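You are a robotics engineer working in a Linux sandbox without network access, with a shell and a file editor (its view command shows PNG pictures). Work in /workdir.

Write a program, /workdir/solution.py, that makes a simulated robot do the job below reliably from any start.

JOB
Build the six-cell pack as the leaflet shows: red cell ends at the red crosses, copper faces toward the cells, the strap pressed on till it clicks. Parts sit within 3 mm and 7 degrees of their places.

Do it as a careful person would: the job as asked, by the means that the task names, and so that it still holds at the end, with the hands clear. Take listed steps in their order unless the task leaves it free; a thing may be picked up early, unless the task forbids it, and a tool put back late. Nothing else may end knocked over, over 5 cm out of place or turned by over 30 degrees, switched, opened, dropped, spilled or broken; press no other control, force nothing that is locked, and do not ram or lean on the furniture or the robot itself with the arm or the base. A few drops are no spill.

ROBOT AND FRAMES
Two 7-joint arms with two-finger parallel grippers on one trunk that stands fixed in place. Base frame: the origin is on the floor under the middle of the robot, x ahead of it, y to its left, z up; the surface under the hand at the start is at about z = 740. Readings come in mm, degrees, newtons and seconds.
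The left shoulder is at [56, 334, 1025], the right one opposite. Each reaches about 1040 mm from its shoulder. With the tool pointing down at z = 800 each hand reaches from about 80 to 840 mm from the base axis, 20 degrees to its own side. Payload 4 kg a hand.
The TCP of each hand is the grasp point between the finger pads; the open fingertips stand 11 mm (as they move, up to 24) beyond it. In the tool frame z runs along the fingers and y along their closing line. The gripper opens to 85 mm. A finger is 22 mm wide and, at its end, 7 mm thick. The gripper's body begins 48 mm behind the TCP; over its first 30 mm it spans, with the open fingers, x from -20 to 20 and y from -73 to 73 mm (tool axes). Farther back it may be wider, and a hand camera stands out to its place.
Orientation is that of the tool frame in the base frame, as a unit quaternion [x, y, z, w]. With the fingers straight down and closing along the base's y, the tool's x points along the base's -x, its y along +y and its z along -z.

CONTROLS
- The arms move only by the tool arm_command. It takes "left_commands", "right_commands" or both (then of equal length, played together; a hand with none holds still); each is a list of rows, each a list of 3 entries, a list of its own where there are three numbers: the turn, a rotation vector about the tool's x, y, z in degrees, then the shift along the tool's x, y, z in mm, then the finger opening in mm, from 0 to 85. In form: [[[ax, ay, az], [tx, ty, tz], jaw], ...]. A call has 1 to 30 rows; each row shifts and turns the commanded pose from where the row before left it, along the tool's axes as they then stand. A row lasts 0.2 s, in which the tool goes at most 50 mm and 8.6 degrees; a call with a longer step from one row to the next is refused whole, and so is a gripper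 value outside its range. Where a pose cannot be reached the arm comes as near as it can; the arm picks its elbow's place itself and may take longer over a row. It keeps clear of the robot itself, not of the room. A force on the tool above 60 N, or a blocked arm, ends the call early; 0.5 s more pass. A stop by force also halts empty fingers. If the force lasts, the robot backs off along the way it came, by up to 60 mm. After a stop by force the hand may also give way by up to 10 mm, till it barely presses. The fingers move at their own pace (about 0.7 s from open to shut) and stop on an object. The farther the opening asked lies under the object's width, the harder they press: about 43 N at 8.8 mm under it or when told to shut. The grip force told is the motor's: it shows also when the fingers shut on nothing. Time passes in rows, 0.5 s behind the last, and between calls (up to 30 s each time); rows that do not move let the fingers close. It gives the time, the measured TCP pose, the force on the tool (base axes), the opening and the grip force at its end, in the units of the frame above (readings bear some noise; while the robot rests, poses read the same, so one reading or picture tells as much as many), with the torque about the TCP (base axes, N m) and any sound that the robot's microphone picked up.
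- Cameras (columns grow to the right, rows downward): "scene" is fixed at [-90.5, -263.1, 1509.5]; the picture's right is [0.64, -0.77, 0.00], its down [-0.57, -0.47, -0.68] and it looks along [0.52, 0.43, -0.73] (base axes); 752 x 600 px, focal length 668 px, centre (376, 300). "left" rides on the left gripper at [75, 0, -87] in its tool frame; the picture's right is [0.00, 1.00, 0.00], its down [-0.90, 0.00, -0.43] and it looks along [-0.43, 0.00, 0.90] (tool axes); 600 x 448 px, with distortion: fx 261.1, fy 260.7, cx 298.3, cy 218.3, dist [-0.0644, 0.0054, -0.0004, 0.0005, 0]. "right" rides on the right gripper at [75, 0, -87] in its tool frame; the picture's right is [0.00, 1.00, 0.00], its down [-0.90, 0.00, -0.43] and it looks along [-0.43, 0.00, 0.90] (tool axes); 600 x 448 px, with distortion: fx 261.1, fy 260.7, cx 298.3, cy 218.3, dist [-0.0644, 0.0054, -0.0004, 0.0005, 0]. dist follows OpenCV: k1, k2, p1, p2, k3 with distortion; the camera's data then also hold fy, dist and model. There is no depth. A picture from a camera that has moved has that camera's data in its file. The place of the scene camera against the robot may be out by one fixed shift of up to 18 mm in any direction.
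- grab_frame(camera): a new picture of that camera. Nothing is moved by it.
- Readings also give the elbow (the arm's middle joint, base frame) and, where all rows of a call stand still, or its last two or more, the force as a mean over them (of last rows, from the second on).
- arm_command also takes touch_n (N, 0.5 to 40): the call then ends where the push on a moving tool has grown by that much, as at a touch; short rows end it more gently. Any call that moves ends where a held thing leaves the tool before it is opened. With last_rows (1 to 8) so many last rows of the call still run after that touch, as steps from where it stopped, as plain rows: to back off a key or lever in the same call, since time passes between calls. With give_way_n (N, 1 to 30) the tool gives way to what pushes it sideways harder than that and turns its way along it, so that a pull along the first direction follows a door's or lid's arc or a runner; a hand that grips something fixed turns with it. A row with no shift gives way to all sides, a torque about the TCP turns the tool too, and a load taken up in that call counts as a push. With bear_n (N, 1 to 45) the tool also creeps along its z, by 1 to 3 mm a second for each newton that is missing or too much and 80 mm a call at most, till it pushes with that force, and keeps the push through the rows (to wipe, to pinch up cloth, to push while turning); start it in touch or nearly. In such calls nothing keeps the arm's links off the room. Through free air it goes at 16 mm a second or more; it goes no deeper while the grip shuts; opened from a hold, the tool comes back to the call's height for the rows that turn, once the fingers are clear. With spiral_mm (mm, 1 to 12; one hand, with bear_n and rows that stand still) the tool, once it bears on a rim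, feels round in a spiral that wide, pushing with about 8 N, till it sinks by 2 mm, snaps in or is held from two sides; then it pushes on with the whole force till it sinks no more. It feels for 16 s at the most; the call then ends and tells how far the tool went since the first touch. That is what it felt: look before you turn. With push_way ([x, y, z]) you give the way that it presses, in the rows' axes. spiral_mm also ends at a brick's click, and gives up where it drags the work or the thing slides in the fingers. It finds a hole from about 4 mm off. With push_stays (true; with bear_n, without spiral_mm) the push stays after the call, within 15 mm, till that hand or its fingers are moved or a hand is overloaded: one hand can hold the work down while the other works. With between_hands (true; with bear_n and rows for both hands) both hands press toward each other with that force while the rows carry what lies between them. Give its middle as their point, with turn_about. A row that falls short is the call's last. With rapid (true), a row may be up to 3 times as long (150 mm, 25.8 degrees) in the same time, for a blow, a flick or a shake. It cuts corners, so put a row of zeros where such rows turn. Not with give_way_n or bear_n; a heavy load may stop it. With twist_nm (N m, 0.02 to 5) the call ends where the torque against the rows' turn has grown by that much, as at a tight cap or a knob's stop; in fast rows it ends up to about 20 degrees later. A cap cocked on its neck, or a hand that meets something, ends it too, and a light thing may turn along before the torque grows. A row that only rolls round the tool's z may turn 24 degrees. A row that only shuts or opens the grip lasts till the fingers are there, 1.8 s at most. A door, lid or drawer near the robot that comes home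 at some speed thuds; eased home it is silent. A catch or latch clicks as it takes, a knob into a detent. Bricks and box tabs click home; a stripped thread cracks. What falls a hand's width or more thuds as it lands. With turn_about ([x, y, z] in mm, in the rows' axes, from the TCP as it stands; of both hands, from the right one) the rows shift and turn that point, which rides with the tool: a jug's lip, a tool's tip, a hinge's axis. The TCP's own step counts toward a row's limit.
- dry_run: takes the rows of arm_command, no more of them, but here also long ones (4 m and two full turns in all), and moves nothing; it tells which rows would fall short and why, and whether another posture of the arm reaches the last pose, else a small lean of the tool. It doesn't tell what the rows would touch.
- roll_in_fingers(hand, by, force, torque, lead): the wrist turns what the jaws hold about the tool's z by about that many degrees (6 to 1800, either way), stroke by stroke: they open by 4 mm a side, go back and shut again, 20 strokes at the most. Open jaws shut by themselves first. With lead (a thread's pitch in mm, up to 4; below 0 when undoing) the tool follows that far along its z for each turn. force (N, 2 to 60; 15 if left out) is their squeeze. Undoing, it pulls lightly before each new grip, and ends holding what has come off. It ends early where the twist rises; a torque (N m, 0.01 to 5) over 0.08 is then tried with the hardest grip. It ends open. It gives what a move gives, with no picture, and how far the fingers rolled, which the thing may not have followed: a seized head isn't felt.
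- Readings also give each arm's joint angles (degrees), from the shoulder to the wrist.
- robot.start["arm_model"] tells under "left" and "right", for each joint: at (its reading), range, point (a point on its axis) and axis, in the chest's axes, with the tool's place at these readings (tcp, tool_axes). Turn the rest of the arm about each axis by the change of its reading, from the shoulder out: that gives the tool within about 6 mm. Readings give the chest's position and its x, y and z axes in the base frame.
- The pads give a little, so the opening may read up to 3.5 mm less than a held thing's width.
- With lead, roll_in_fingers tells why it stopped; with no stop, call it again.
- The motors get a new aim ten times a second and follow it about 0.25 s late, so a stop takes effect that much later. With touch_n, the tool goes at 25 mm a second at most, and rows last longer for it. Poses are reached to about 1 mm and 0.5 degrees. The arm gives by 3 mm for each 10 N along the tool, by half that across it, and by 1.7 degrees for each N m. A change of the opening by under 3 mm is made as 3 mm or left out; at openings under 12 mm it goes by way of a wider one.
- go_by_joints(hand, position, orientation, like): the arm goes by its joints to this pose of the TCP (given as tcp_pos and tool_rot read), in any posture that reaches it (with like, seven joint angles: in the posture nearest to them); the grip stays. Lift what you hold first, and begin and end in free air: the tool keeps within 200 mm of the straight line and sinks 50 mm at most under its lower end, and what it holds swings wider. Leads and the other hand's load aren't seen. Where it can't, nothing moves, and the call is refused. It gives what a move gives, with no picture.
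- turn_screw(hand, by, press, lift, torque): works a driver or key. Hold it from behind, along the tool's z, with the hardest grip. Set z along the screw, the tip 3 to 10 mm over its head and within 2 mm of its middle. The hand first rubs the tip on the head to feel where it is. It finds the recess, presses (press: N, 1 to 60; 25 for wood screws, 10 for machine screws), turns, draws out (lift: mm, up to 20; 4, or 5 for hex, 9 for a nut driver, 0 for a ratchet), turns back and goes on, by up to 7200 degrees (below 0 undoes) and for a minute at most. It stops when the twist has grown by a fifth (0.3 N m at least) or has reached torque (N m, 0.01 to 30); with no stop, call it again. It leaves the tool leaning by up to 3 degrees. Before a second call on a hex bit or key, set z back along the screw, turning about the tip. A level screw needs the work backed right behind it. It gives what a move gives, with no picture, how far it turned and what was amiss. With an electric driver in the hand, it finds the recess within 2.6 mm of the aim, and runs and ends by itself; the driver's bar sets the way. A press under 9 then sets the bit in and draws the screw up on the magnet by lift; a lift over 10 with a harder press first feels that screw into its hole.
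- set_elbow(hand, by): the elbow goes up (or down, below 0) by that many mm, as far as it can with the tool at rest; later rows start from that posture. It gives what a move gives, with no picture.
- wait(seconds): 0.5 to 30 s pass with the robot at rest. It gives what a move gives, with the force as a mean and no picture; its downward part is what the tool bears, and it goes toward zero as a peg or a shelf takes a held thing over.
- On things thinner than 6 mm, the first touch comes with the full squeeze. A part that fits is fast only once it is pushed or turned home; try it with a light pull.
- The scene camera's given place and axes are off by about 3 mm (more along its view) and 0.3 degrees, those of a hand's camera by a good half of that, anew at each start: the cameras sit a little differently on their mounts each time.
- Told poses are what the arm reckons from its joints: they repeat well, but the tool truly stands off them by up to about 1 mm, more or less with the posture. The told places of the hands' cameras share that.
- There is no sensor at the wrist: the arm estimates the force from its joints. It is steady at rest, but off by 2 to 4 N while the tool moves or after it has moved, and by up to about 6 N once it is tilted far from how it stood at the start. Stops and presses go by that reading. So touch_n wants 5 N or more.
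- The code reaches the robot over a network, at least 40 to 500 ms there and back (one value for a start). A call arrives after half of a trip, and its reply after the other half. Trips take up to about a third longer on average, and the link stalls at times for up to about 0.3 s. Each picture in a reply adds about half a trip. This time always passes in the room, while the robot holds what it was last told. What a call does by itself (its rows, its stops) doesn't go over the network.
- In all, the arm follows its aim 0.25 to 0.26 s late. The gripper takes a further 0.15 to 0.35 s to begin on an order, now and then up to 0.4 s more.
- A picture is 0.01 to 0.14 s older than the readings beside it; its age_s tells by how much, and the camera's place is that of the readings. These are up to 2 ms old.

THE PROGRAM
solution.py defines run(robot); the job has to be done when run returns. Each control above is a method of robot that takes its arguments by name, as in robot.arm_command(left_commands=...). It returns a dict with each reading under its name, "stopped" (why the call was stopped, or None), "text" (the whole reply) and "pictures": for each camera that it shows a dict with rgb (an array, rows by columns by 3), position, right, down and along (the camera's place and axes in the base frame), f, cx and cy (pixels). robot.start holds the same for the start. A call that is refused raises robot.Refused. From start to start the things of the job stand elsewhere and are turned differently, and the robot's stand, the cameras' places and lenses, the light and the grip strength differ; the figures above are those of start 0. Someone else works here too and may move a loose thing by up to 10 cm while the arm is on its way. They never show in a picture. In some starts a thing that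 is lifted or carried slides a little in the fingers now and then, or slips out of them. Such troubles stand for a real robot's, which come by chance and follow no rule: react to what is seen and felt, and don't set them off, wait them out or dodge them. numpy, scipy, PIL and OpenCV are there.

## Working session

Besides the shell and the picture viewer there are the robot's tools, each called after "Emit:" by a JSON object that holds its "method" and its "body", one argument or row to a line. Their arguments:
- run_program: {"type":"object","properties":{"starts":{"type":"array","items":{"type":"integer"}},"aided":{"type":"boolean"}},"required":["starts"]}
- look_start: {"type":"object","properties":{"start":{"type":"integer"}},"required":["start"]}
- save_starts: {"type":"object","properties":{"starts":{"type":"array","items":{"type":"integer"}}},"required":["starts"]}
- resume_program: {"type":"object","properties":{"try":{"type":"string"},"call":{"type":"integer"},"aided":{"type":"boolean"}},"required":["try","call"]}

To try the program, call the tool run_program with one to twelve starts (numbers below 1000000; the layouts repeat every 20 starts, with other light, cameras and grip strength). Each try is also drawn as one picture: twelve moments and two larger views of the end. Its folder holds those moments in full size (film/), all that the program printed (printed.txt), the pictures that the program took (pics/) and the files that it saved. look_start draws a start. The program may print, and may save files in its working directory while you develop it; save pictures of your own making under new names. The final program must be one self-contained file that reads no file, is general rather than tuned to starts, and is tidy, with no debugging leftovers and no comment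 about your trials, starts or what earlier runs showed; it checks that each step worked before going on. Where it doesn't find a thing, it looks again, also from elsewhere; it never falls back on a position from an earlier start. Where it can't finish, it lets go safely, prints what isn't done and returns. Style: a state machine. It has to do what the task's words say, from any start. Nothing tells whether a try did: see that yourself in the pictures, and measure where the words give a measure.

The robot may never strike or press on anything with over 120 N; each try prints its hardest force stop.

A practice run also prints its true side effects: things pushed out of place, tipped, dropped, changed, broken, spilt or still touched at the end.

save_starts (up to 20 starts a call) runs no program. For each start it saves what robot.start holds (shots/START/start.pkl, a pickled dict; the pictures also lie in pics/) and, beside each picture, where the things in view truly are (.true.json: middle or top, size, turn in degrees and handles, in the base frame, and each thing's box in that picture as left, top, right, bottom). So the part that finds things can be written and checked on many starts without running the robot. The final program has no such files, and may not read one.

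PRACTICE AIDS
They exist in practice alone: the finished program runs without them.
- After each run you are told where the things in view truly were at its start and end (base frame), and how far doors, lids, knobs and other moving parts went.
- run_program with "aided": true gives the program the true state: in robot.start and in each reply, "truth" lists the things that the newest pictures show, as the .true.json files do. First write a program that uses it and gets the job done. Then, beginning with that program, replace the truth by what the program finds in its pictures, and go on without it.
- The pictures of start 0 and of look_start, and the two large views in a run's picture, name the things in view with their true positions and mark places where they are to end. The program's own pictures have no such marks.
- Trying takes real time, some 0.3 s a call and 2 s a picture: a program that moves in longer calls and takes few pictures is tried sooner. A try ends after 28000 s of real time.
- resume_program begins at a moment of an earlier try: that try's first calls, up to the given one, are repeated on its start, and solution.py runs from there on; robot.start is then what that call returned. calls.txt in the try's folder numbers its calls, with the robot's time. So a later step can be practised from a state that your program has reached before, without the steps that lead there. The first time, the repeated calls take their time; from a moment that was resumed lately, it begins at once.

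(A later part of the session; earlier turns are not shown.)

```bash
cd /workdir && cat src/i_job.py
```

```text
# ---------------------------------------------------------------- the job

class Job:
    """The state machine: each state is a method that gives the next state, or None at the end."""

    SURVEY = ((520, 470, 35), (560, 300, 15), (560, 130, 0), (560, -40, 0), (340, -40, 0), (340, 130, 0),
              (375, 390, 30))                                           # x, y to the arm's side, yaw
    CALIBRATION = ((25, -45, 100, 0, 0), (25, 45, 100, 0, 0), (-15, 0, 90, 0, 25), (0, 30, 105, 90, 0),
                   (0, -30, 105, -90, 0), (-50, 0, 130, 180, 0))        # from the cradle: x, y, z, yaw, lean
    SWEEPS = ((0, 0), (0, 0), (1.8, 0), (-1.8, 0), (0, 1.8), (0, -1.8), (3.5, 0), (-3.5, 0))    # around a seat
    MOST_TROUBLES, MOST_MOVES, MOST_SURVEYS = 30, 70, 6
    GOOD_MATCH = 0.62

    def __init__(self, robot):
        self.robot, self.readings = robot, dict(robot.start)
        self.arms = [Arm(robot, self.readings, name) for name in ("right", "left")]
        self.active, self.parked, self.calibrated = None, set(), set()
        self.bench, self.pack, self.views = None, None, []
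        self.loose, self.filled, self.strangers, self.failed_holds = [], [], [], []
        self.move, self.in_hand = None, None
        self.troubles = self.moves = self.surveys = 0
        self.inspected = self.clicked = False

    def run(self):
        state = self.survey
        while state:
            try:
                state = state()
            except (Trouble, self.robot.Refused) as trouble:
                print(f"{state.__name__}: {trouble}")
                self.troubles += 1
                if state == self.finish:
                    break
                state = self.recover if self.troubles < self.MOST_TROUBLES else self.finish
        self.report()

    # ------------------------------------------------------------ moving and looking

    @property
    def seated(self):
        return [Part(seat.shape, self.pack.pose @ seat.pose) for seat in self.filled]

    @property
    def built(self):
        return [self.pack] + self.seated if self.pack else []

    @property
    def known(self):
        return self.loose + self.built

    @property
    def empty(self):
        return [seat for seat in SEATS if seat not in self.filled]

    @property
    def fillable(self):
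        """The empty seats in which a part counts as seated when it is seen there: the strap has to click."""
        return [seat for seat in self.empty if seat.shape is not STRAP or self.clicked]

    def route(self, arm, goal):
        """The lowest way to the goal that leaves room all along, else the roomiest; and its room."""
        points = hand_points(self.move.grip.width if arm.held_width else OPEN)
        obstacles = self.known
        if arm.held_width:
            points = np.vstack([points, carry(self.in_hand, np.vstack([self.move.part.shape.core,
                                                                       self.move.part.shape.corners]))])
            obstacles = [part for part in obstacles if part is not self.move.part]
        terrain = Terrain(self.bench, obstacles) if self.bench else None
        best = (None, -math.inf)
        for legs in arm.routes(goal):
            across = [legs[0][-1]] + sum(legs[1:-1], [])
            poses = [pose for a, b in zip(across, across[1:]) for pose in arm.line(a, b, step=20.0)]
            room = min((min(terrain.room(placed), terrain.above_ground(placed) - 8.0)
                        for placed in (carry(pose, points) for pose in across[:1] + poses)), default=0) if terrain else 99
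            if room > best[1] and arm.is_free(sum(legs, [])):
                best = (legs, room)
            if best[1] >= 12.0:
                break
        return best

    def go(self, arm, goal):
        for other in self.arms:
            if other not in self.parked and (other is not arm or arm.wound):
                self.park(other)
        self.parked.discard(arm)
        self.active = arm
        self.travel(arm, goal)
        if np.abs(twist_of(inverse(goal) @ arm.pose)).max() > 4.0:
            raise Trouble(f"the {arm.name} hand fell short")
        arm.raise_elbow()

    def travel(self, arm, goal):
        legs, room = self.route(arm, goal)
        if room < -10.0:
            raise Trouble(f"no way for the {arm.name} hand")
        poses, last = [], arm.aim
        for leg in legs:
            if len(leg) > 1 or np.abs(twist_of(inverse(last) @ leg[-1])).max() > 0.05:
                poses += leg + leg[-1:]
                last = leg[-1]
        stopped = arm.follow(poses)
        if stopped:
            arm.wait(1.0)
            raise Trouble(stopped)

    def park(self, arm):
        place = fingers_down(420, arm.side * 560, 1010, arm.side * 65)
        self.travel(arm, place)
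        if arm.wound:
            arm.unwind(place)
        self.parked.add(arm)

    def can_look_from(self, arm, pose, terrain):
        return arm.reaches(pose) and (terrain is None or terrain.room(carry(pose, hand_points(OPEN))) >= 6.0)

    def look_from(self, arm, choices, least=2):
        """A view for each list of tool poses, from the first pose of it that the arm can take."""
        terrain = Terrain(self.bench, self.known) if self.bench else None
        views = []
        for poses in choices:
            pose = next((pose for pose in poses if self.can_look_from(arm, pose, terrain)), None)
            if pose is not None:
                self.go(arm, pose)
                views.append(arm.look())
        if len(views) < least:
            raise Trouble(f"the {arm.name} hand cannot get a view")
        return views

    def look_around(self, place, height=170.0, spread=85.0, behind=False):
        """Views of a place from three sides, or from all four, by the arm that suits it."""
        def poses(station):
            x, y, facing = station
            return [shift(*place[:2], TABLE_Z + height + higher) @ turn(z=facing + yaw) @ fingers_down(x, y, 0)
                    for higher in (0, 60) for yaw in (0, 30, -30, 60, -60)]

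        def merit(arm):
            return sum(any(map(arm.reaches, poses(station))) for station in stations) + 0.5 * (arm is self.active)

        stations = [(-10, -spread, 0), (-10, spread, 0), (-70, 0, 0)] + [(0, 0, 180)] * behind
        return self.look_from(max(self.arms, key=merit), map(poses, stations))

    def refit_pack(self, views, wobble=FIXED):
        """Corrects the cradle's pose; false, and nothing changed, if it is not where it was."""
        pack = replace(self.pack)
        share, count = fit(pack, copies(views), self.loose + self.seated, LEVEL, wobble=wobble)
        if share < 0.45 or count < 40:
            return False
        self.pack.pose = pack.pose
        return True

    def sits(self, seat, views):
        """Whether the views show a part in this seat, the right way round."""
        rest = [self.pack] + [part for part, other in zip(self.seated, self.filled) if other is not seat]
        part = Part(seat.shape, self.pack.pose @ seat.pose)
        views = copies(views)
        if seat.shape in TERMINALS:
            ring = carry(part.pose, np.c_[circle(2.0, 8), np.full(8, RING_TOP)])
            in_place = np.median([pick(view.mask("ring"), view.project(ring)).mean() for view in views]) > 0.55
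        else:
            several = len(views) > 1
            share, count = fit(part, views, rest, (2.0, 2.0, 1.5 if several else 0.3, 1.5, 1.5, 3.0),
                               wobble=STEADY if several else FIXED, reaches=(4, 2.5, 2.5))
            in_place = share > 0.35 and count > 6 and self.is_at(part, seat)
        return in_place and filling(part, views, rest) > 0.7 and sense(part, views, rest) > -0.3

    def is_at(self, part, seat):
        off = twist_of(inverse(shift(*seat.shape.centre)) @ inverse(self.pack.pose @ seat.pose) @ part.pose
                       @ shift(*seat.shape.centre))
        if seat.shape is STRAP:
            return part.shape is STRAP and np.linalg.norm(off[:3]) < (10.0 if self.clicked else 2.5)
        return part.shape is seat.shape and np.linalg.norm(off[:3]) < 2.5 and np.linalg.norm(off[4:]) < 7.0

    def missing(self, shape):
        return sum(seat.shape is shape for seat in self.empty) - sum(part.shape is shape for part in self.loose)

    def adopt(self, shape, views, least, area=BENCH, thorough=False):
        """Adds the best finds of this shape to the loose parts, as many as are missing."""
        def allowed(place):
            return self.bench.slopes[self.bench.cells(place)] == 0

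        finds = [part for match, part in find(shape, views, self.known, area, thorough, allowed) if match > least
                 and not any(kind is shape and np.linalg.norm(place - part.centre) < 12.0 for kind, place in self.strangers)]
        for part in finds[:self.missing(shape)]:
            seats = [seat for seat in self.fillable if self.is_at(part, seat)]
            self.filled += seats
            self.loose += [] if seats else [part]

    # ------------------------------------------------------------ states that look

    def survey(self):
        """Looks over the whole bench with both hands."""
        self.surveys += 1
        if self.surveys > self.MOST_SURVEYS:
            return self.finish
        self.bench, self.loose, self.views, self.inspected = None, [], [], False
        aside = 20.0 * ((self.surveys - 1) % 3)
        for arm in sorted(self.arms, key=lambda arm: arm is not self.active):
            self.views += self.look_from(arm, [
                [fingers_down(x, arm.side * (y + aside), 990 - aside, arm.side * (yaw + more)) for more in (0, 20, -20)]
                for x, y, yaw in self.SURVEY])
        return self.find_cradle

    def find_cradle(self):
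        self.bench = Bench(self.views)
        finds = find(cradle_shape(self.filled), self.views, [], thorough=self.surveys > 1,
                     allowed=lambda place: self.bench.slopes[self.bench.cells(place)] == 0)
        if not finds:
            print("the cradle was not found")
            return self.survey
        if self.calibrated:
            finds.sort(key=lambda found: 0.002 * np.linalg.norm(found[1].centre - self.pack.centre) - found[0])
        self.pack = Part(CRADLE, at_height(finds[0][1].pose, TABLE_Z))
        return self.locate

    def locate(self):
        """Finds the loose parts in the survey, and maps what else stands about."""
        self.loose, self.bench = [], Bench(self.views)
        for shape in (CELL, STRAP) + CONTACTS:
            for thorough in (False, True):
                if self.missing(shape):
                    self.adopt(shape, self.views, 0.45 if thorough else 0.55, thorough=thorough)
        for view in self.views:
            self.bench.learn(view, self.known)
        return self.choose if len(self.calibrated) == len(self.arms) else self.calibrate

    def calibrate(self):
        """Finds how each camera sits on its hand from close views of the cradle's marks."""
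        for arm in sorted(set(self.arms) - self.calibrated, key=lambda arm: arm is not self.active):
            centre = shift(*self.pack.pose[:3, 3])
            views = self.look_from(arm, [[centre @ shift(x, y, z + higher) @ turn(z=yaw + more) @ turn(y=-lean)
                                          @ fingers_down(0, 0, 0) for higher in (0, 40) for more in (0, 25, -25)]
                                         for x, y, z, yaw, lean in self.CALIBRATION])
            pack = replace(self.pack)
            share, _ = fit(pack, copies(views), self.loose + self.seated, (15.0, 15.0, 0.6, 0.1, 0.1, 10.0), wobble=STEADY,
                           reaches=(9, 6, 4, 2.5, 2.5), camera=arm.camera)
            if share < 0.7:
                print("the cradle is not where it was")
                arm.camera.correction = np.eye(4)
                return self.survey
            self.pack.pose = at_height(pack.pose, TABLE_Z)
            self.calibrated.add(arm)
        return self.locate

    def choose(self):
        """Plans the next move for the first empty seat in the leaflet's order."""
        self.move = None
        if not self.empty or self.moves >= self.MOST_MOVES:
            return self.finish
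        seat = self.empty[0]
        if seat.shape is STRAP and not self.inspected:
            return self.inspect
        planners = [Planner(self, part) for part in self.loose if part.shape is seat.shape]
        if not planners:
            print(f"a {seat.shape.name} is missing")
            self.strangers = []
            return self.survey if self.inspected else self.inspect

        def rank(move):
            return move.cost + 0.02 * abs(move.part.centre[1] - move.target[1, 3]) - 100.0 * in_cradle(move.part, self.pack)

        moves = [move for planner in planners for move in [planner.direct(seat, self.pack)] if move]
        if not moves or min(move.cost for move in moves) > 90.0:
            moves = [move for planner in planners for move in [planner.by_stops(seat, self.pack)] if move]
        self.move = min(moves, key=rank, default=None)
        goal = carry(self.pack.pose, seat.centre)
        in_the_way = [part for part in self.loose if part.shape is not seat.shape
                      and in_cradle(part, self.pack) and np.linalg.norm(part.centre - goal) < part.shape.radius + 45.0]
        if self.move is None or self.move.cost > 220.0:
            in_the_way += [part for planner in planners for part in neighbours(planner.part, self.loose, 25.0)]
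        for part in in_the_way:
            aside = Planner(self, part).aside()
            if aside and aside.cost < 150.0:
                self.move = aside
                break
        if self.move is None:
            print(f"no grip suits a {seat.shape.name}")
            return self.survey
        self.moves += 1
        return self.examine

    def examine(self):
        """Looks at the part closely from two sides, the last time from right over its grip."""
        move, arm, part, tool = self.move, self.move.arm, self.move.part, self.move.hold.tool
        self.failed_holds.append((arm, move.grip, part.centre))
        ahead, across = unit(np.cross((0, 0, 1), tool[:3, 1])), tool[:3, 1] * (1, 1, 0)
        side = 1 if across @ (arm.pose[:3, 3] - tool[:3, 3]) > 0 else -1
        aside = [shift(*(way * across + forth * ahead + (0, 0, up))) @ tool
                 for up in (85, 125, 55) for way, forth in ((70 * side, 20), (-70 * side, 20), (0, 60), (0, -60))]
        over = [shift(*(forth * ahead + (0, 0, up))) @ tool for up in (60, 80, 110, 45) for forth in (-15, 0)]
        views = self.look_from(arm, (aside, over), least=1)
        before = replace(part)
        others = [other for other in self.known if other is not part]
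        if settle(part, views, others, STEADY) < self.GOOD_MATCH:
            print(f"a {part.shape.name} is not where it was")
            part.pose = before.pose
            return self.search
        self.level(part)
        for view in views:
            self.bench.learn(view, self.known)
        planned, move.hold = move.hold, Planner(self, part).picks.get((arm, move.grip))
        change = twist_of(inverse(before.pose) @ part.pose)
        if (move.hold is None or move.hold.cost > planned.cost + 100.0
                or np.linalg.norm(change[3:]) > 25.0 or np.linalg.norm(change[:3]) > 15.0):
            self.failed_holds.pop()
            return self.choose
        lifted = shift(z=50.0) @ move.hold.tool
        return self.grasp if arm.is_free([lifted, move.hold.tool, lifted]) else self.choose

    @staticmethod
    def level(part):
        """Sets a part that was seen nearly upright exactly so."""
        if part.pose[2, 2] > math.cos(math.radians(4.5)):
            part.pose = shift(*part.centre) @ turn(z=heading(part.pose[:3, 0])) @ shift(*-part.shape.centre)

    def inspect(self):
        """Checks all seats in close views of the pack, and looks for missing parts in and around it."""
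        self.inspected = True
        views = self.look_around(self.pack.centre + (25, 0, 0), 135.0, 60.0, behind=True)
        if not self.refit_pack(views, STEADY):
            print("the cradle is not where it was")
            return self.survey
        for seat in self.fillable:
            if self.missing(seat.shape) and self.sits(seat, views):
                self.filled.append(seat)
        doubted = [seat for seat in self.filled if not self.sits(seat, views)]
        self.filled = [seat for seat in self.filled if seat not in doubted]
        self.adopt_near(self.pack.centre, views)
        for seat in doubted:
            if seat not in self.filled and self.missing(seat.shape):
                print(f"a {seat.shape.name} shows badly in its seat, but lies nowhere else")
                self.filled.append(seat)
        return self.choose

    def adopt_near(self, place, views):
        area = (place[0] - 150, place[0] + 150, place[1] - 190, place[1] + 190)
        for shape in (CELL, STRAP) + CONTACTS:
            if self.missing(shape):
                self.adopt(shape, views, self.GOOD_MATCH + 0.05, area, thorough=True)

    def search(self):
        """Looks for the part of the present move around the place where it was last."""
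        part, self.move = self.move.part, None
        if part in self.loose:
            self.loose.remove(part)
        place = part.centre
        views = self.look_around(place)
        if np.linalg.norm(self.pack.centre - place) < 220.0:
            self.refit_pack(views, STEADY)
            for seat in self.fillable[:1]:
                if seat.shape is part.shape and self.sits(seat, views):
                    self.filled.append(seat)
                    return self.choose
        for other in neighbours(part, self.loose, 60.0):
            seen = best_views(views, other.centre, 3)
            if len(seen) > 1 and settle(other, seen, self.known, STEADY) < self.GOOD_MATCH:
                self.loose.remove(other)
        self.adopt_near(place, views)
        if self.missing(part.shape):
            self.strangers = self.strangers[-3:] + [(part.shape, place)]
            return self.survey
        return self.choose

    # ------------------------------------------------------------ states that handle a part

    def grasp(self):
        move, arm, part, tool = self.move, self.move.arm, self.move.part, self.move.hold.tool
        opening = move.grip.width + 6.0 if in_cradle(part, self.pack) and part.shape is CELL else move.hold.opening
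        lowest = carry(tool, pad_points(move.grip.width))[:, 2].min()
        clear = carry(part.pose, part.shape.corners)[:, 2].max() - lowest + 6.0
        arm.jaw = opening
        if arm.move(shift(z=clear + 20.0) @ tool, 15.0, rest=0) or arm.move(shift(z=clear) @ tool, 6.0):
            raise Trouble("the hand was stopped over the part")
        if arm.feel_to(tool, 3.0) > 3.0:
            raise Trouble("the fingers came down on something")
        if arm.reading("force")[2] > Arm.TOUCH:
            arm.rise(1.5)
        arm.set_jaw(0.0)
        arm.wait()
        if not -3.5 < arm.width - move.grip.width < 2.5:
            arm.set_jaw(opening)
            raise Trouble(f"the fingers missed the {part.shape.name}")
        self.failed_holds.pop()
        arm.held_width = arm.width
        x, _, z, _, pitch, _ = twist_of(inverse(arm.pose) @ part.pose @ move.grip.tool)
        self.in_hand = nudge((x, 0, z, 0, pitch, 0)) @ inverse(move.grip.tool)
        if arm.rise(clear + 6.0, 8.0):
            arm.wait(1.0)
        return self.aim if move.seat else self.set_down

    def measure_held(self, view):
        """Corrects the held part's pose in the hand from a view; false if it does not show there."""
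        part, tool = self.move.part, view.tool
        others = [other for other in self.known if other is not part]
        part.pose = tool @ self.in_hand
        trial = replace(part)
        share, _ = fit(trial, [view], others, (0.9, 1.0, 3.5, 0.3, 1.0, 1.0), tool)
        if share < 0.68 or np.linalg.norm(trial.centre - part.centre) > 5.0:
            for sunk, pitch in itertools.product((0, 5, 10), (0, 12, -12, 28, -28)):
                guess = Part(part.shape, tool @ shift(z=sunk + 15) @ turn(y=pitch) @ shift(z=-15) @ self.in_hand)
                match, _ = fit(guess, [view], others, (6.0, 1.5, 3.0, 1.0, 8.0, 2.0), tool, reaches=(10, 6, 4, 2.5))
                match -= 0.012 * np.linalg.norm(rotation_vector(inverse(part.pose) @ guess.pose)).clip(max=15.0)
                if match > share + 0.08:
                    share, trial = match, guess
        if share < 0.45:
            print(f"the {part.shape.name} is not seen well in the hand")
            return False
        part.pose = level_cell(trial.pose) if part.shape is CELL else trial.pose
        self.in_hand = inverse(tool) @ part.pose
        return True

    def set_down(self):
        """Puts the held part on the table, to take it anew from there."""
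        move, arm, part = self.move, self.move.arm, self.move.part
        self.go(arm, shift(z=35.0) @ move.target @ inverse(self.in_hand))
        self.measure_held(arm.look())
        tool = move.target @ inverse(self.in_hand)
        arm.move(shift(z=15.0) @ tool, 8.0)
        arm.feel_to(shift(z=-6.0) @ tool)
        part.pose = arm.pose @ self.in_hand
        self.let_go(arm, move.grip.width + WIDE)
        part.pose = move.target
        return self.choose

    def let_go(self, arm, opening):
        if arm.reading("force")[2] > Arm.TOUCH:
            arm.rise(0.27 * arm.reading("force")[2], 3.0)
        arm.set_jaw(opening)
        arm.follow([], rest=2)
        arm.rise(12.0, 4.0)
        arm.rise(33.0, 15.0)
        arm.jaw = OPEN

    def aim(self):
        """Measures the held part and the cradle in one view, from where the part shows against the table."""
        move, arm, part = self.move, self.move.arm, self.move.part
        seat = inverse(self.pack.pose) @ move.target
        hover = shift(z={CELL: 34.0, STRAP: 22.0}.get(part.shape, 42.0)) @ move.target @ inverse(self.in_hand)
        ahead = -self.pack.pose[:3, 0] * np.sign(self.pack.pose[:3, 0] @ hover[:3, 0])
        beyond_cells = shift(*(ahead * (SLOT_X - ahead @ (move.target - self.pack.pose)[:3, 3]))) @ hover
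        self.go(arm, beyond_cells if part.shape is not CELL and arm.reaches(beyond_cells) else hover)
        view = arm.look()
        if not self.measure_held(view):
            return self.put_back
        if not self.refit_pack([view]):
            return self.follow_cradle
        if part.shape in CONTACTS and sense(part, [view]) < -0.3:
            return self.turn_round
        move.target = self.pack.pose @ seat
        tool = move.target @ inverse(self.in_hand)
        if not arm.reaches(tool) or tool[2, 2] > -0.93:
            return self.put_back
        if arm.move(shift(z=hover[2, 3] - tool[2, 3]) @ tool, 15.0):
            raise Trouble("the hand was stopped over the cradle")
        return self.insert

    def insert(self):
        """Lowers the held part into its seat; where it meets the rim, it feels round for the way in."""
        move, arm = self.move, self.move.arm
        rim, seated = {CELL: (5.0, 2.5), STRAP: (9.0, 6.0)}.get(move.part.shape, (RIM - FLOOR, 2.5))
        tool, arm.heard = move.target @ inverse(self.in_hand), ""
        gap = arm.feel_to(shift(z=-3.0) @ tool) - 3.0
        if seated < gap < rim + 6.0:
            rim = gap + 1.0
            for offset in self.SWEEPS[move.sweeps:][:2]:
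                move.sweeps += 1
                centre = shift(*(self.pack.pose[:3, :2] @ offset)) @ tool
                arm.move(shift(z=rim + 2.0) @ centre, 3.0)
                circles = [shift(*step, rim + 1.0 - 0.19 * row) @ centre for row, step in enumerate(list(circle(1.6, 6)) * 4)]
                if not arm.follow(circles, touch_n=15.0):
                    gap = arm.feel_to(shift(z=-3.0) @ centre, 1.5) - 3.0
                    if gap < seated:
                        break
        if gap < seated:
            return self.press if move.part.shape is STRAP else self.release
        move.sweeps += 4 * (gap >= rim + 6.0)
        return self.aim if move.sweeps < len(self.SWEEPS) else self.put_back

    def turn_round(self):
        """The held part shows its other face than was thought: it is taken anew."""
        self.in_hand = self.in_hand @ turn(z=180)
        self.move.grip = replace(self.move.grip, tool=turn(z=180) @ self.move.grip.tool)
        return self.put_back

    def put_back(self):
        """Sets the held part down on a free spot, standing as it does in the hand."""
        move, arm = self.move, self.move.arm
        move.given_up = True
        arm.rise(30.0)
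        planner = Planner(self, move.part)
        hand = hand_points(move.grip.width + WIDE)
        spots = [(arm.strain(tool) - planner.terrain.room(carry(tool, hand)) + 40.0 * tool[2, 2], rest)
                 for rest in planner.stops() for tool in [rest @ inverse(self.in_hand)] if tool[2, 2] < -0.5]
        cost, move.target = min(spots, key=lambda spot: spot[0], default=(math.inf, None))
        if cost == math.inf:
            raise Trouble("no free spot for the held part")
        move.seat = None
        return self.set_down

    def follow_cradle(self):
        """The cradle is not where it was: the part is set down and the bench looked over."""
        print("the cradle is not where it was")
        self.put_back()()
        return self.survey

    def press(self):
        """Presses the strap down till it clicks, and then once more, firmly."""
        arm = self.move.arm
        arm.follow([], rest=10, bear_n=25.0)
        arm.follow([], rest=10, bear_n=45.0)
        if not arm.heard:
            arm.rise(-4.0, 1.0)
            arm.wait()
        if arm.heard:
            self.clicked = True
            return self.release
        print("the strap did not click")
        self.inspected = False
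        return self.put_back

    def release(self):
        move, arm = self.move, self.move.arm
        move.part.pose = arm.pose @ self.in_hand
        self.let_go(arm, move.grip.width + 6.0)
        return self.verify

    def verify(self):
        move, arm = self.move, self.move.arm
        arm.rise(15.0)
        view = arm.look()
        self.loose.remove(move.part)
        self.filled.append(move.seat)
        if not (self.refit_pack([view]) and self.sits(move.seat, [view])):
            print(f"the {move.part.shape.name} is not seen in its seat")
            if move.part.shape is STRAP:
                return self.inspect
            self.filled.pop()
            return self.search
        print(f"{len(self.filled)} of {len(SEATS)}: {move.part.shape.name} seated")
        return self.choose

    # ------------------------------------------------------------ states that end a trouble or the job

    def recover(self):
        """Frees the hand, then looks again."""
        arm, move = self.active, self.move
        if arm is None:
            return self.survey
        holding, arm.held_width = arm.held_width, None
        arm.wait(1.0)
        if holding:
            if arm.width > holding - 4.0:
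                if not move.given_up:
                    arm.held_width = holding
                    return self.put_back
                self.drop_off(arm)
            move.part.pose = arm.pose @ self.in_hand
        if arm.pose[2, 3] < TABLE_Z + 90.0:
            arm.rise(50.0)
        arm.set_jaw(OPEN)
        return self.search if move and self.bench else self.survey

    def drop_off(self, arm):
        """Lowers what the hand holds till it rests on whatever is below, and lets go."""
        arm.feel_to(at_height(arm.aim, TABLE_Z), 3.0)
        self.let_go(arm, self.move.grip.width + 6.0)

    def finish(self):
        if self.active and self.active.held_width:
            self.drop_off(self.active)
        for arm in self.arms:
            if arm not in self.parked:
                self.park(arm)

    def report(self):
        print(f"not done: {', '.join(seat.shape.name for seat in self.empty)}" if self.empty else "the pack is built")


def run(robot):
    Job(robot).run()
```

```bash
cd /workdir && cat src/g_arm.py src/f_room.py
```

```text
# ---------------------------------------------------------------- arms

class Trouble(Exception):
    """A step did not work; the state machine looks again and goes on from what it sees."""


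@dataclass
class Posture:
    elbow: np.ndarray
    roll: float             # of the wrist
    strain: float


def nearing(value, easy, limit):
    """0 on the easy side, growing to 1 at the limit."""
    return max(0.0, (value - easy) / (limit - easy))


class Arm:
    """One arm: where it can go with its elbow up, and straight moves of its tool."""

    ROW_MM, ROW_DEGREES, ROWS_PER_CALL = 40.0, 7.5, 30
    ROLL_LIMIT, TOUCH = 170.0, 7.0

    def __init__(self, robot, readings, name):
        self.robot, self.readings, self.name = robot, readings, name
        model = robot.start["arm_model"][name]
        joints = np.array(model["point"], float)
        self.shoulder = robot.start["chest position"] + joints[1] @ np.array(robot.start["chest axes"])
        self.upper = np.linalg.norm(joints[3] - joints[1])
        self.fore = np.linalg.norm(joints[5] - joints[3])
        self.hand = np.linalg.norm(model["tcp"] - joints[5])
        self.mirror = np.sign(model["axis"][0][2])
        self.side = np.sign(self.shoulder[1])
        self.jaw, self.held_width = OPEN, None
        self.camera = Camera()
        self.aim, self.heard = self.pose, ""

    def reading(self, name):
        return self.readings[f"{self.name}_{name}"]

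    @property
    def pose(self):
        pose = shift(*self.reading("tcp_pos"))
        pose[:3, :3] = Rotation.from_quat(self.reading("tool_rot")).as_matrix()
        return pose

    @property
    def width(self):
        return self.reading("gripper_width")

    def posture(self, pose):
        """The arm's posture for a tool pose, or None where that is not well in reach."""
        axis = pose[:3, 2]
        wrist = pose[:3, 3] - self.hand * axis
        span = wrist - self.shoulder
        reach, level = np.linalg.norm(span), math.hypot(span[0], span[1])
        nearness = [nearing(reach, 600.0, self.upper + self.fore - 14.0), nearing(reach, 320.0, 262.0),
                    nearing(level, 220.0, 190.0), nearing(span[0], 100.0, 60.0),
                    nearing(-self.side * heading(span), 56.0, 70.0)]
        if max(nearness) >= 1.0:
            return None
        rise = math.atan2(span[2], level) + math.acos(
            (self.upper ** 2 + reach ** 2 - self.fore ** 2) / (2 * self.upper * reach))
        outward = np.array([span[0] / level, span[1] / level, 0.0])
        elbow = self.shoulder + self.upper * (math.cos(rise) * outward + [0, 0, math.sin(rise)])
        forearm = unit(wrist - elbow)
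        hinge = unit(np.cross(forearm, axis))
        bend, swivel = angle_between(forearm, axis), angle_between(hinge, [-outward[1], outward[0], 0.0])
        nearness += [nearing(bend, 36.0, 22.0), nearing(bend, 98.0, 110.0), nearing(swivel, 95.0, 115.0)]
        if max(nearness) >= 1.0:
            return None
        return Posture(elbow, math.degrees(math.atan2(-hinge @ pose[:3, 0], -hinge @ pose[:3, 1])), sum(nearness))

    def strain(self, pose):
        """A cost for coming near the ends of the arm's range."""
        posture = self.posture(pose)
        if posture is None or abs(posture.roll) >= self.ROLL_LIMIT:
            return math.inf
        return 12.0 * (posture.strain + nearing(abs(posture.roll), 150.0, self.ROLL_LIMIT))

    def reaches(self, pose):
        return self.strain(pose) < math.inf

    def hub(self, pose):
        """A pose in the same direction, with the fingers down, at a height and distance that come easy."""
        outward = pose[:2, 3] - self.shoulder[:2]
        place = self.shoulder[:2] + unit(outward) * np.clip(np.linalg.norm(outward), 350.0, 470.0)
        return fingers_down(*place, max(pose[2, 3], 930.0), heading(pose[:3, 1]) - 90.0)

    def routes(self, goal):
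        """Ways to the goal that the arm can follow, the lowest first: up, across and down, as legs of poses."""
        start = self.aim
        for by_hub, floor in itertools.product((False, True), TABLE_Z + np.array([0, 70, 95, 125, 165, 210, 260])):
            first, last = (at_height(pose, max(pose[2, 3], floor)) for pose in (start, goal))
            stops = [start, first] + ([self.hub(first), self.hub(last)] if by_hub else []) + [last, goal]
            for turns in (0, 1, -1):
                legs = [self.line(a, b, turns * (index == len(stops) // 2 - 1))
                        for index, (a, b) in enumerate(zip(stops, stops[1:]))]
                if self.can_follow(sum(legs, [])):
                    yield legs
                    break

    def line(self, start, goal, turns=0, step=ROW_MM):
        """Poses on the straight way to goal, with so many more whole turns about the vertical."""
        change = goal[:3, :3] @ start[:3, :3].T
        yaw = math.degrees(math.atan2(change[1, 0] - change[0, 1], change[0, 0] + change[1, 1])) + 360 * turns
        lean = rotation_vector(inverse(start) @ turn(z=-yaw) @ goal)
        way = goal[:3, 3] - start[:3, 3]
        count = max(1, math.ceil(np.linalg.norm(way) / step),
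                    math.ceil((abs(yaw) + np.linalg.norm(lean)) / self.ROW_DEGREES))
        poses = []
        for share in np.arange(1, count + 1) / count:
            pose = turn(z=share * yaw) @ start @ turn(*(share * lean))
            pose[:3, 3] = start[:3, 3] + share * way
            poses.append(pose)
        return poses

    def can_follow(self, poses):
        """Whether the arm, once in its range, stays there along these poses, and its wrist ends unwound."""
        postures = list(itertools.dropwhile(lambda posture: posture is None, map(self.posture, [self.aim] + poses)))
        if not postures or any(posture is None for posture in postures):
            return False
        rolls = np.abs(np.unwrap([-self.mirror * self.reading("joint angles")[6]]
                                 + [posture.roll for posture in postures], period=360.0)[1:])
        return rolls[-1] < self.ROLL_LIMIT + 4.0 and rolls.max() < max(self.ROLL_LIMIT + 4.0, rolls[0] + 6.0)

    def rows(self, poses):
        steps = [inverse(a) @ b for a, b in zip([self.aim] + poses, poses)]
        return {f"{self.name}_commands": [
            [rotation_vector(step).round(4).tolist(), step[:3, 3].round(4).tolist(), self.jaw] for step in steps]}

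    def is_free(self, poses):
        """Whether a dry run finds these poses in reach, and clear of the robot itself."""
        stride = math.ceil(len(poses) / self.ROWS_PER_CALL)
        return "every row is in reach" in self.robot.dry_run(**self.rows(poses[::-stride][::-1]))["text"]

    def note(self, reply):
        """Takes in a reply's readings; gives the reason of a stop, if any.

        Rows start from the commanded pose, around which the measured one scatters: small
        differences correct the aim only in part.
        """
        self.readings.update(reply)
        self.heard += "".join(line for line in reply["text"].splitlines() if line.startswith("heard"))
        errors = np.r_[self.pose[:3, 3] - self.aim[:3, 3], rotation_vector(self.pose @ inverse(self.aim))]
        errors *= np.where(np.abs(errors) > (1.0 if reply["stopped"] else 2.5), 1.0, 0.2)
        self.aim = shift(*(self.aim[:3, 3] + errors[:3])) @ turn(*rotation_vector(turn(*errors[3:]) @ self.aim))
        if self.held_width and self.width < self.held_width - 4.0:
            raise Trouble("the part left the fingers")
        return reply["stopped"]

    def wait(self, seconds=0.5):
        self.note(self.robot.wait(seconds=seconds))

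    def follow(self, poses, rest=0, **options):
        """Runs through the poses, then stands for some rows; gives the reason of a stop, if any."""
        poses = poses + (poses[-1:] or [self.aim]) * rest
        for first in range(0, len(poses), self.ROWS_PER_CALL):
            batch = poses[first:first + self.ROWS_PER_CALL]
            reply = self.robot.arm_command(**self.rows(batch), **options)
            self.aim = batch[-1]
            if self.note(reply):
                return reply["stopped"]
        return None

    def move(self, goal, step=ROW_MM, rest=1, **options):
        return self.follow(self.line(self.aim, goal, step=step), rest, **options)

    def rise(self, height, step=10.0):
        return self.move(shift(z=height) @ self.aim, step)

    def feel_to(self, goal, step=2.0):
        """Moves slowly until a touch; gives how far above the goal the tool ended."""
        if self.move(goal, step, rest=0, touch_n=self.TOUCH):
            self.wait()
        return self.pose[2, 3] - goal[2, 3]

    def set_jaw(self, width):
        self.jaw, self.held_width = float(width), None
        self.follow([], rest=1)

    def raise_elbow(self):
        posture = self.posture(self.pose)
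        if posture is not None and np.linalg.norm(posture.elbow - self.reading("elbow")) > 130.0:
            lack = posture.elbow[2] - self.reading("elbow")[2]
            try:
                self.note(self.robot.set_elbow(hand=self.name, by=float(max(lack, 20.0))))
            except self.robot.Refused:
                pass

    @property
    def wound(self):
        """Whether the shoulder has tipped over backward, where its first joint soon comes to its end."""
        swing, lift = self.reading("joint angles")[:2]
        return abs(swing) > 125.0 or lift < -15.0

    def unwind(self, pose):
        """Takes the same tool pose with the elbow up and the shoulder forward."""
        swing, roll = heading(pose[:3, 3] - self.shoulder), self.posture(pose).roll
        like = [float(self.mirror * swing), 20.0, 0.0, 85.0, 0.0, 75.0, float(-self.mirror * roll)]
        try:
            self.note(self.robot.go_by_joints(hand=self.name, position=pose[:3, 3].tolist(), like=like,
                                              orientation=Rotation.from_matrix(pose[:3, :3]).as_quat().tolist()))
        except self.robot.Refused as refusal:
            print(f"the {self.name} arm stays wound up: {refusal}")

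    def look(self):
        """A picture from the hand's camera, with the arm at rest."""
        self.wait()
        picture = self.robot.grab_frame(camera=self.name)["pictures"][self.name]
        return View(self.camera, picture, self.pose, self.width)


# ---------------------------------------------------------------- what stands on the bench

class Bench:
    """Maps of the table: the leaflets, the boards, and how high the other kits' things may be."""

    AREA, CELL = (100.0, 940.0, -720.0, 720.0), 3.0
    LEVELS = np.r_[2.0:62.0:4.0, 62.0:134.0:6.0]
    LEAFLET_WIDTH = 420.0
    LEAFLET = ((-2.0, 0.0), (125.0, 270.0), (195.0, 0.0))      # its section: depth behind the foot, height

    def __init__(self, views):
        self.corner = np.array(self.AREA[::2])
        self.size = tuple(int((high - low) / self.CELL) for low, high in (self.AREA[:2], self.AREA[2:]))
        self.places = self.corner + self.CELL * np.moveaxis(np.indices(self.size), 0, -1)
        self.free = np.zeros((len(self.LEVELS),) + self.size, bool)
        self.brown, self.wood = np.zeros((2,) + self.size, np.float32)
        self.leaflets = self.find_leaflets(views)
        self.slopes = np.zeros(self.size, np.float32)
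        for foot, length in self.leaflets:
            depth, along, _ = np.moveaxis(carry(inverse(foot), np.dstack([self.places, self.slopes])), -1, 0)
            height = np.interp(depth, *zip(*self.LEAFLET)) * (along > -self.CELL) * (along < length + self.CELL)
            self.slopes = np.maximum(self.slopes, height.astype(np.float32))

    def lay(self, view, image, height=0.0):
        return view.onto_plane(image, TABLE_Z + height, self.corner, self.CELL, self.size)

    def cells(self, points):
        index = np.round((points[..., :2] - self.corner) / self.CELL).astype(int)
        return tuple(np.moveaxis(np.clip(index, 0, np.array(self.size) - 1), -1, 0))

    def find_leaflets(self, views):
        """Each leaflet's foot: a frame at its right end with y along it, and its length."""
        seen = sum(self.lay(view, view.clear) for view in views) + 0.1
        paper, wood = (sum(self.lay(view, view.clear * view.mask(name)) for view in views) / seen
                       for name in ("paper", "wood"))
        bare = np.minimum(wood, 1.0 - paper)

        def ahead(image, depth):
            rows = int(depth / self.CELL) // 2
            return ndimage.uniform_filter1d(image, 2 * rows + 1, axis=0, origin=-rows)

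        sheet = ((paper > 0.6) & (ahead(paper, 12.0) > 0.6) & (ahead(paper, 130.0) > 0.4)
                 & (ahead(bare, 130.0) < 0.17) & (self.places[..., 0] > 400.0))
        columns = np.flatnonzero(sheet.any(axis=0))
        points = self.places[sheet.argmax(axis=0)[columns], columns] - (self.CELL, 0.0)
        leaflets = []
        while len(points) > 30:
            runs = []
            for a, b in zip(points[::3], points[20::3]):
                slope = np.clip((b[0] - a[0]) / (b[1] - a[1]), -0.5, 0.5)
                on_line = points[np.abs(points[:, 0] - a[0] - slope * (points[:, 1] - a[1])) < 4.0]
                runs += np.split(on_line, np.flatnonzero(np.diff(on_line[:, 1]) > 36.0) + 1)
            run = max(runs, key=len)
            if len(run) < 25:
                break
            slope, offset = np.polyfit(run[:, 1], run[:, 0], 1)
            ends = [run[0, 1], run[-1, 1]]
            for end, step in ((0, -self.CELL), (1, self.CELL)):
                while ends[1] - ends[0] < self.LEAFLET_WIDTH and bare[self.cells(
                        np.array([offset + slope * ends[end] + 20.0, ends[end]]))] < 0.3:
                    ends[end] += step
            foot = shift(offset + slope * ends[0], ends[0], TABLE_Z) @ turn(z=-math.degrees(math.atan(slope)))
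            leaflets.append((foot, (ends[1] - ends[0]) * math.hypot(1.0, slope)))
            points = points[(points[:, 1] < ends[0] - 12.0) | (points[:, 1] > ends[1] + 12.0)]
        return leaflets

    def learn(self, view, known):
        """Space holds no strange thing where the view sees wood or a known thing through it."""
        covered = coverage(view, known)
        for foot, length in self.leaflets:
            sheet = Solid([(depth, y, height) for depth, height in self.LEAFLET for y in (-4.0, length + 4.0)])
            covered |= view.silhouette([sheet], foot)
        covered = cv2.dilate(covered, DISC) > 0
        bright = view.tints[0]
        wood = (view.mask("wood") > 0.5) | (view.rgb[..., 1] > 240) & (view.tints[2] > 0.06)
        even = wood & (bright > 0.7 * cv2.morphologyEx(bright, cv2.MORPH_CLOSE, np.ones((11, 11), np.uint8)))
        low, high = (cv2.erode(255 * ((mask | covered) * view.clear).astype(np.uint8), np.ones((size, size), np.uint8))
                     for mask, size in ((wood, 3), (even, 5)))
        for free, height in zip(self.free, self.LEVELS):
            if TABLE_Z + height < view.eye[2] - 50.0:
                free |= self.lay(view, low if height < 16.0 else high, height) > 250
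        bare = cv2.erode(view.clear * (wood & ~covered), np.ones((5, 5), np.uint8))
        self.wood += self.lay(view, bare, BOARD_HEIGHT)
        self.brown += self.lay(view, bare * view.mask("brown"), BOARD_HEIGHT)

    def boards(self):
        brown = cv2.GaussianBlur(self.brown, (0, 0), 1.3) > 0.45 * cv2.GaussianBlur(self.wood, (0, 0), 1.3) + 0.02
        return cv2.morphologyEx(brown.astype(np.uint8), cv2.MORPH_OPEN, np.ones((5, 5), np.uint8)) > 0

    def off_table(self):
        labels, _ = ndimage.label(~self.free[0])
        return np.isin(labels, labels[0][labels[0] > 0])

    def heights(self):
        """The height of the leaflets and of strange things: of what is not free and stands on the table."""
        heights = self.slopes
        on_table = ~ndimage.binary_dilation(self.off_table(), iterations=6)
        standing = on_table
        for free, height in zip(self.free, self.LEVELS):
            standing = ~free & (on_table if height < 24.0 else ndimage.binary_dilation(standing))
            heights = np.maximum(heights, (height + 3.0) * standing)
        return heights.astype(np.float32)


class Terrain:
    """Tells how much room there is between some points and what stands on the bench."""

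    MARGINS = (0.0, 3.0, 6.0, 12.0, 21.0)

    def __init__(self, bench, parts):
        self.bench = bench
        self.ground = BOARD_HEIGHT * bench.boards()
        self.things = bench.heights()
        for part in parts:
            for solid in part.shape.solids:
                corners = carry(part.pose, solid.corners)
                footprint = np.zeros(bench.size, np.uint8)
                fill_hull(footprint, ((corners[:, :2] - bench.corner) / bench.CELL)[:, ::-1])
                self.things = np.maximum(self.things, footprint * np.float32(corners[:, 2].max() - TABLE_Z))
        layers = []
        for margin in self.MARGINS:
            disc = cv2.getStructuringElement(cv2.MORPH_ELLIPSE, (2 * round(margin / bench.CELL) + 1,) * 2)
            layers.append(TABLE_Z + cv2.dilate(np.where(self.things > 0, self.things + 0.7 * margin, -50.0), disc))
        self.layers = np.dstack(layers)

    def room(self, points):
        """The widest margin that the points keep; below 0, how deep they stick in something."""
        depths = (self.layers[self.bench.cells(points)] - points[:, 2:]).max(axis=0)
        return -depths[0] if depths[0] > 0 else self.MARGINS[np.sum(depths <= 0) - 1]

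    def above_ground(self, points):
        return (points[:, 2] - TABLE_Z - self.ground[self.bench.cells(points)]).min()

    def free_spots(self, radius):
        """Some places on the near part of the table with so much bare wood around them."""
        bare = (self.things == 0) & (self.ground == 0) & ~self.bench.off_table()
        x, y = np.moveaxis(self.bench.places, -1, 0)
        space = ndimage.distance_transform_edt(bare) * self.bench.CELL * (x > 250) * (x < 520) * (np.abs(y) < 330)
        merit = np.where(space > min(radius, space.max() - 3.0), np.minimum(space, radius + 45.0) + 0.03 * x, 0.0)
        spots = []
        while merit.any() and len(spots) < 5:
            spots.append(self.bench.places[np.unravel_index(merit.argmax(), merit.shape)])
            merit[np.linalg.norm(self.bench.places - spots[-1], axis=-1) < 90.0] = 0.0
        return spots
```

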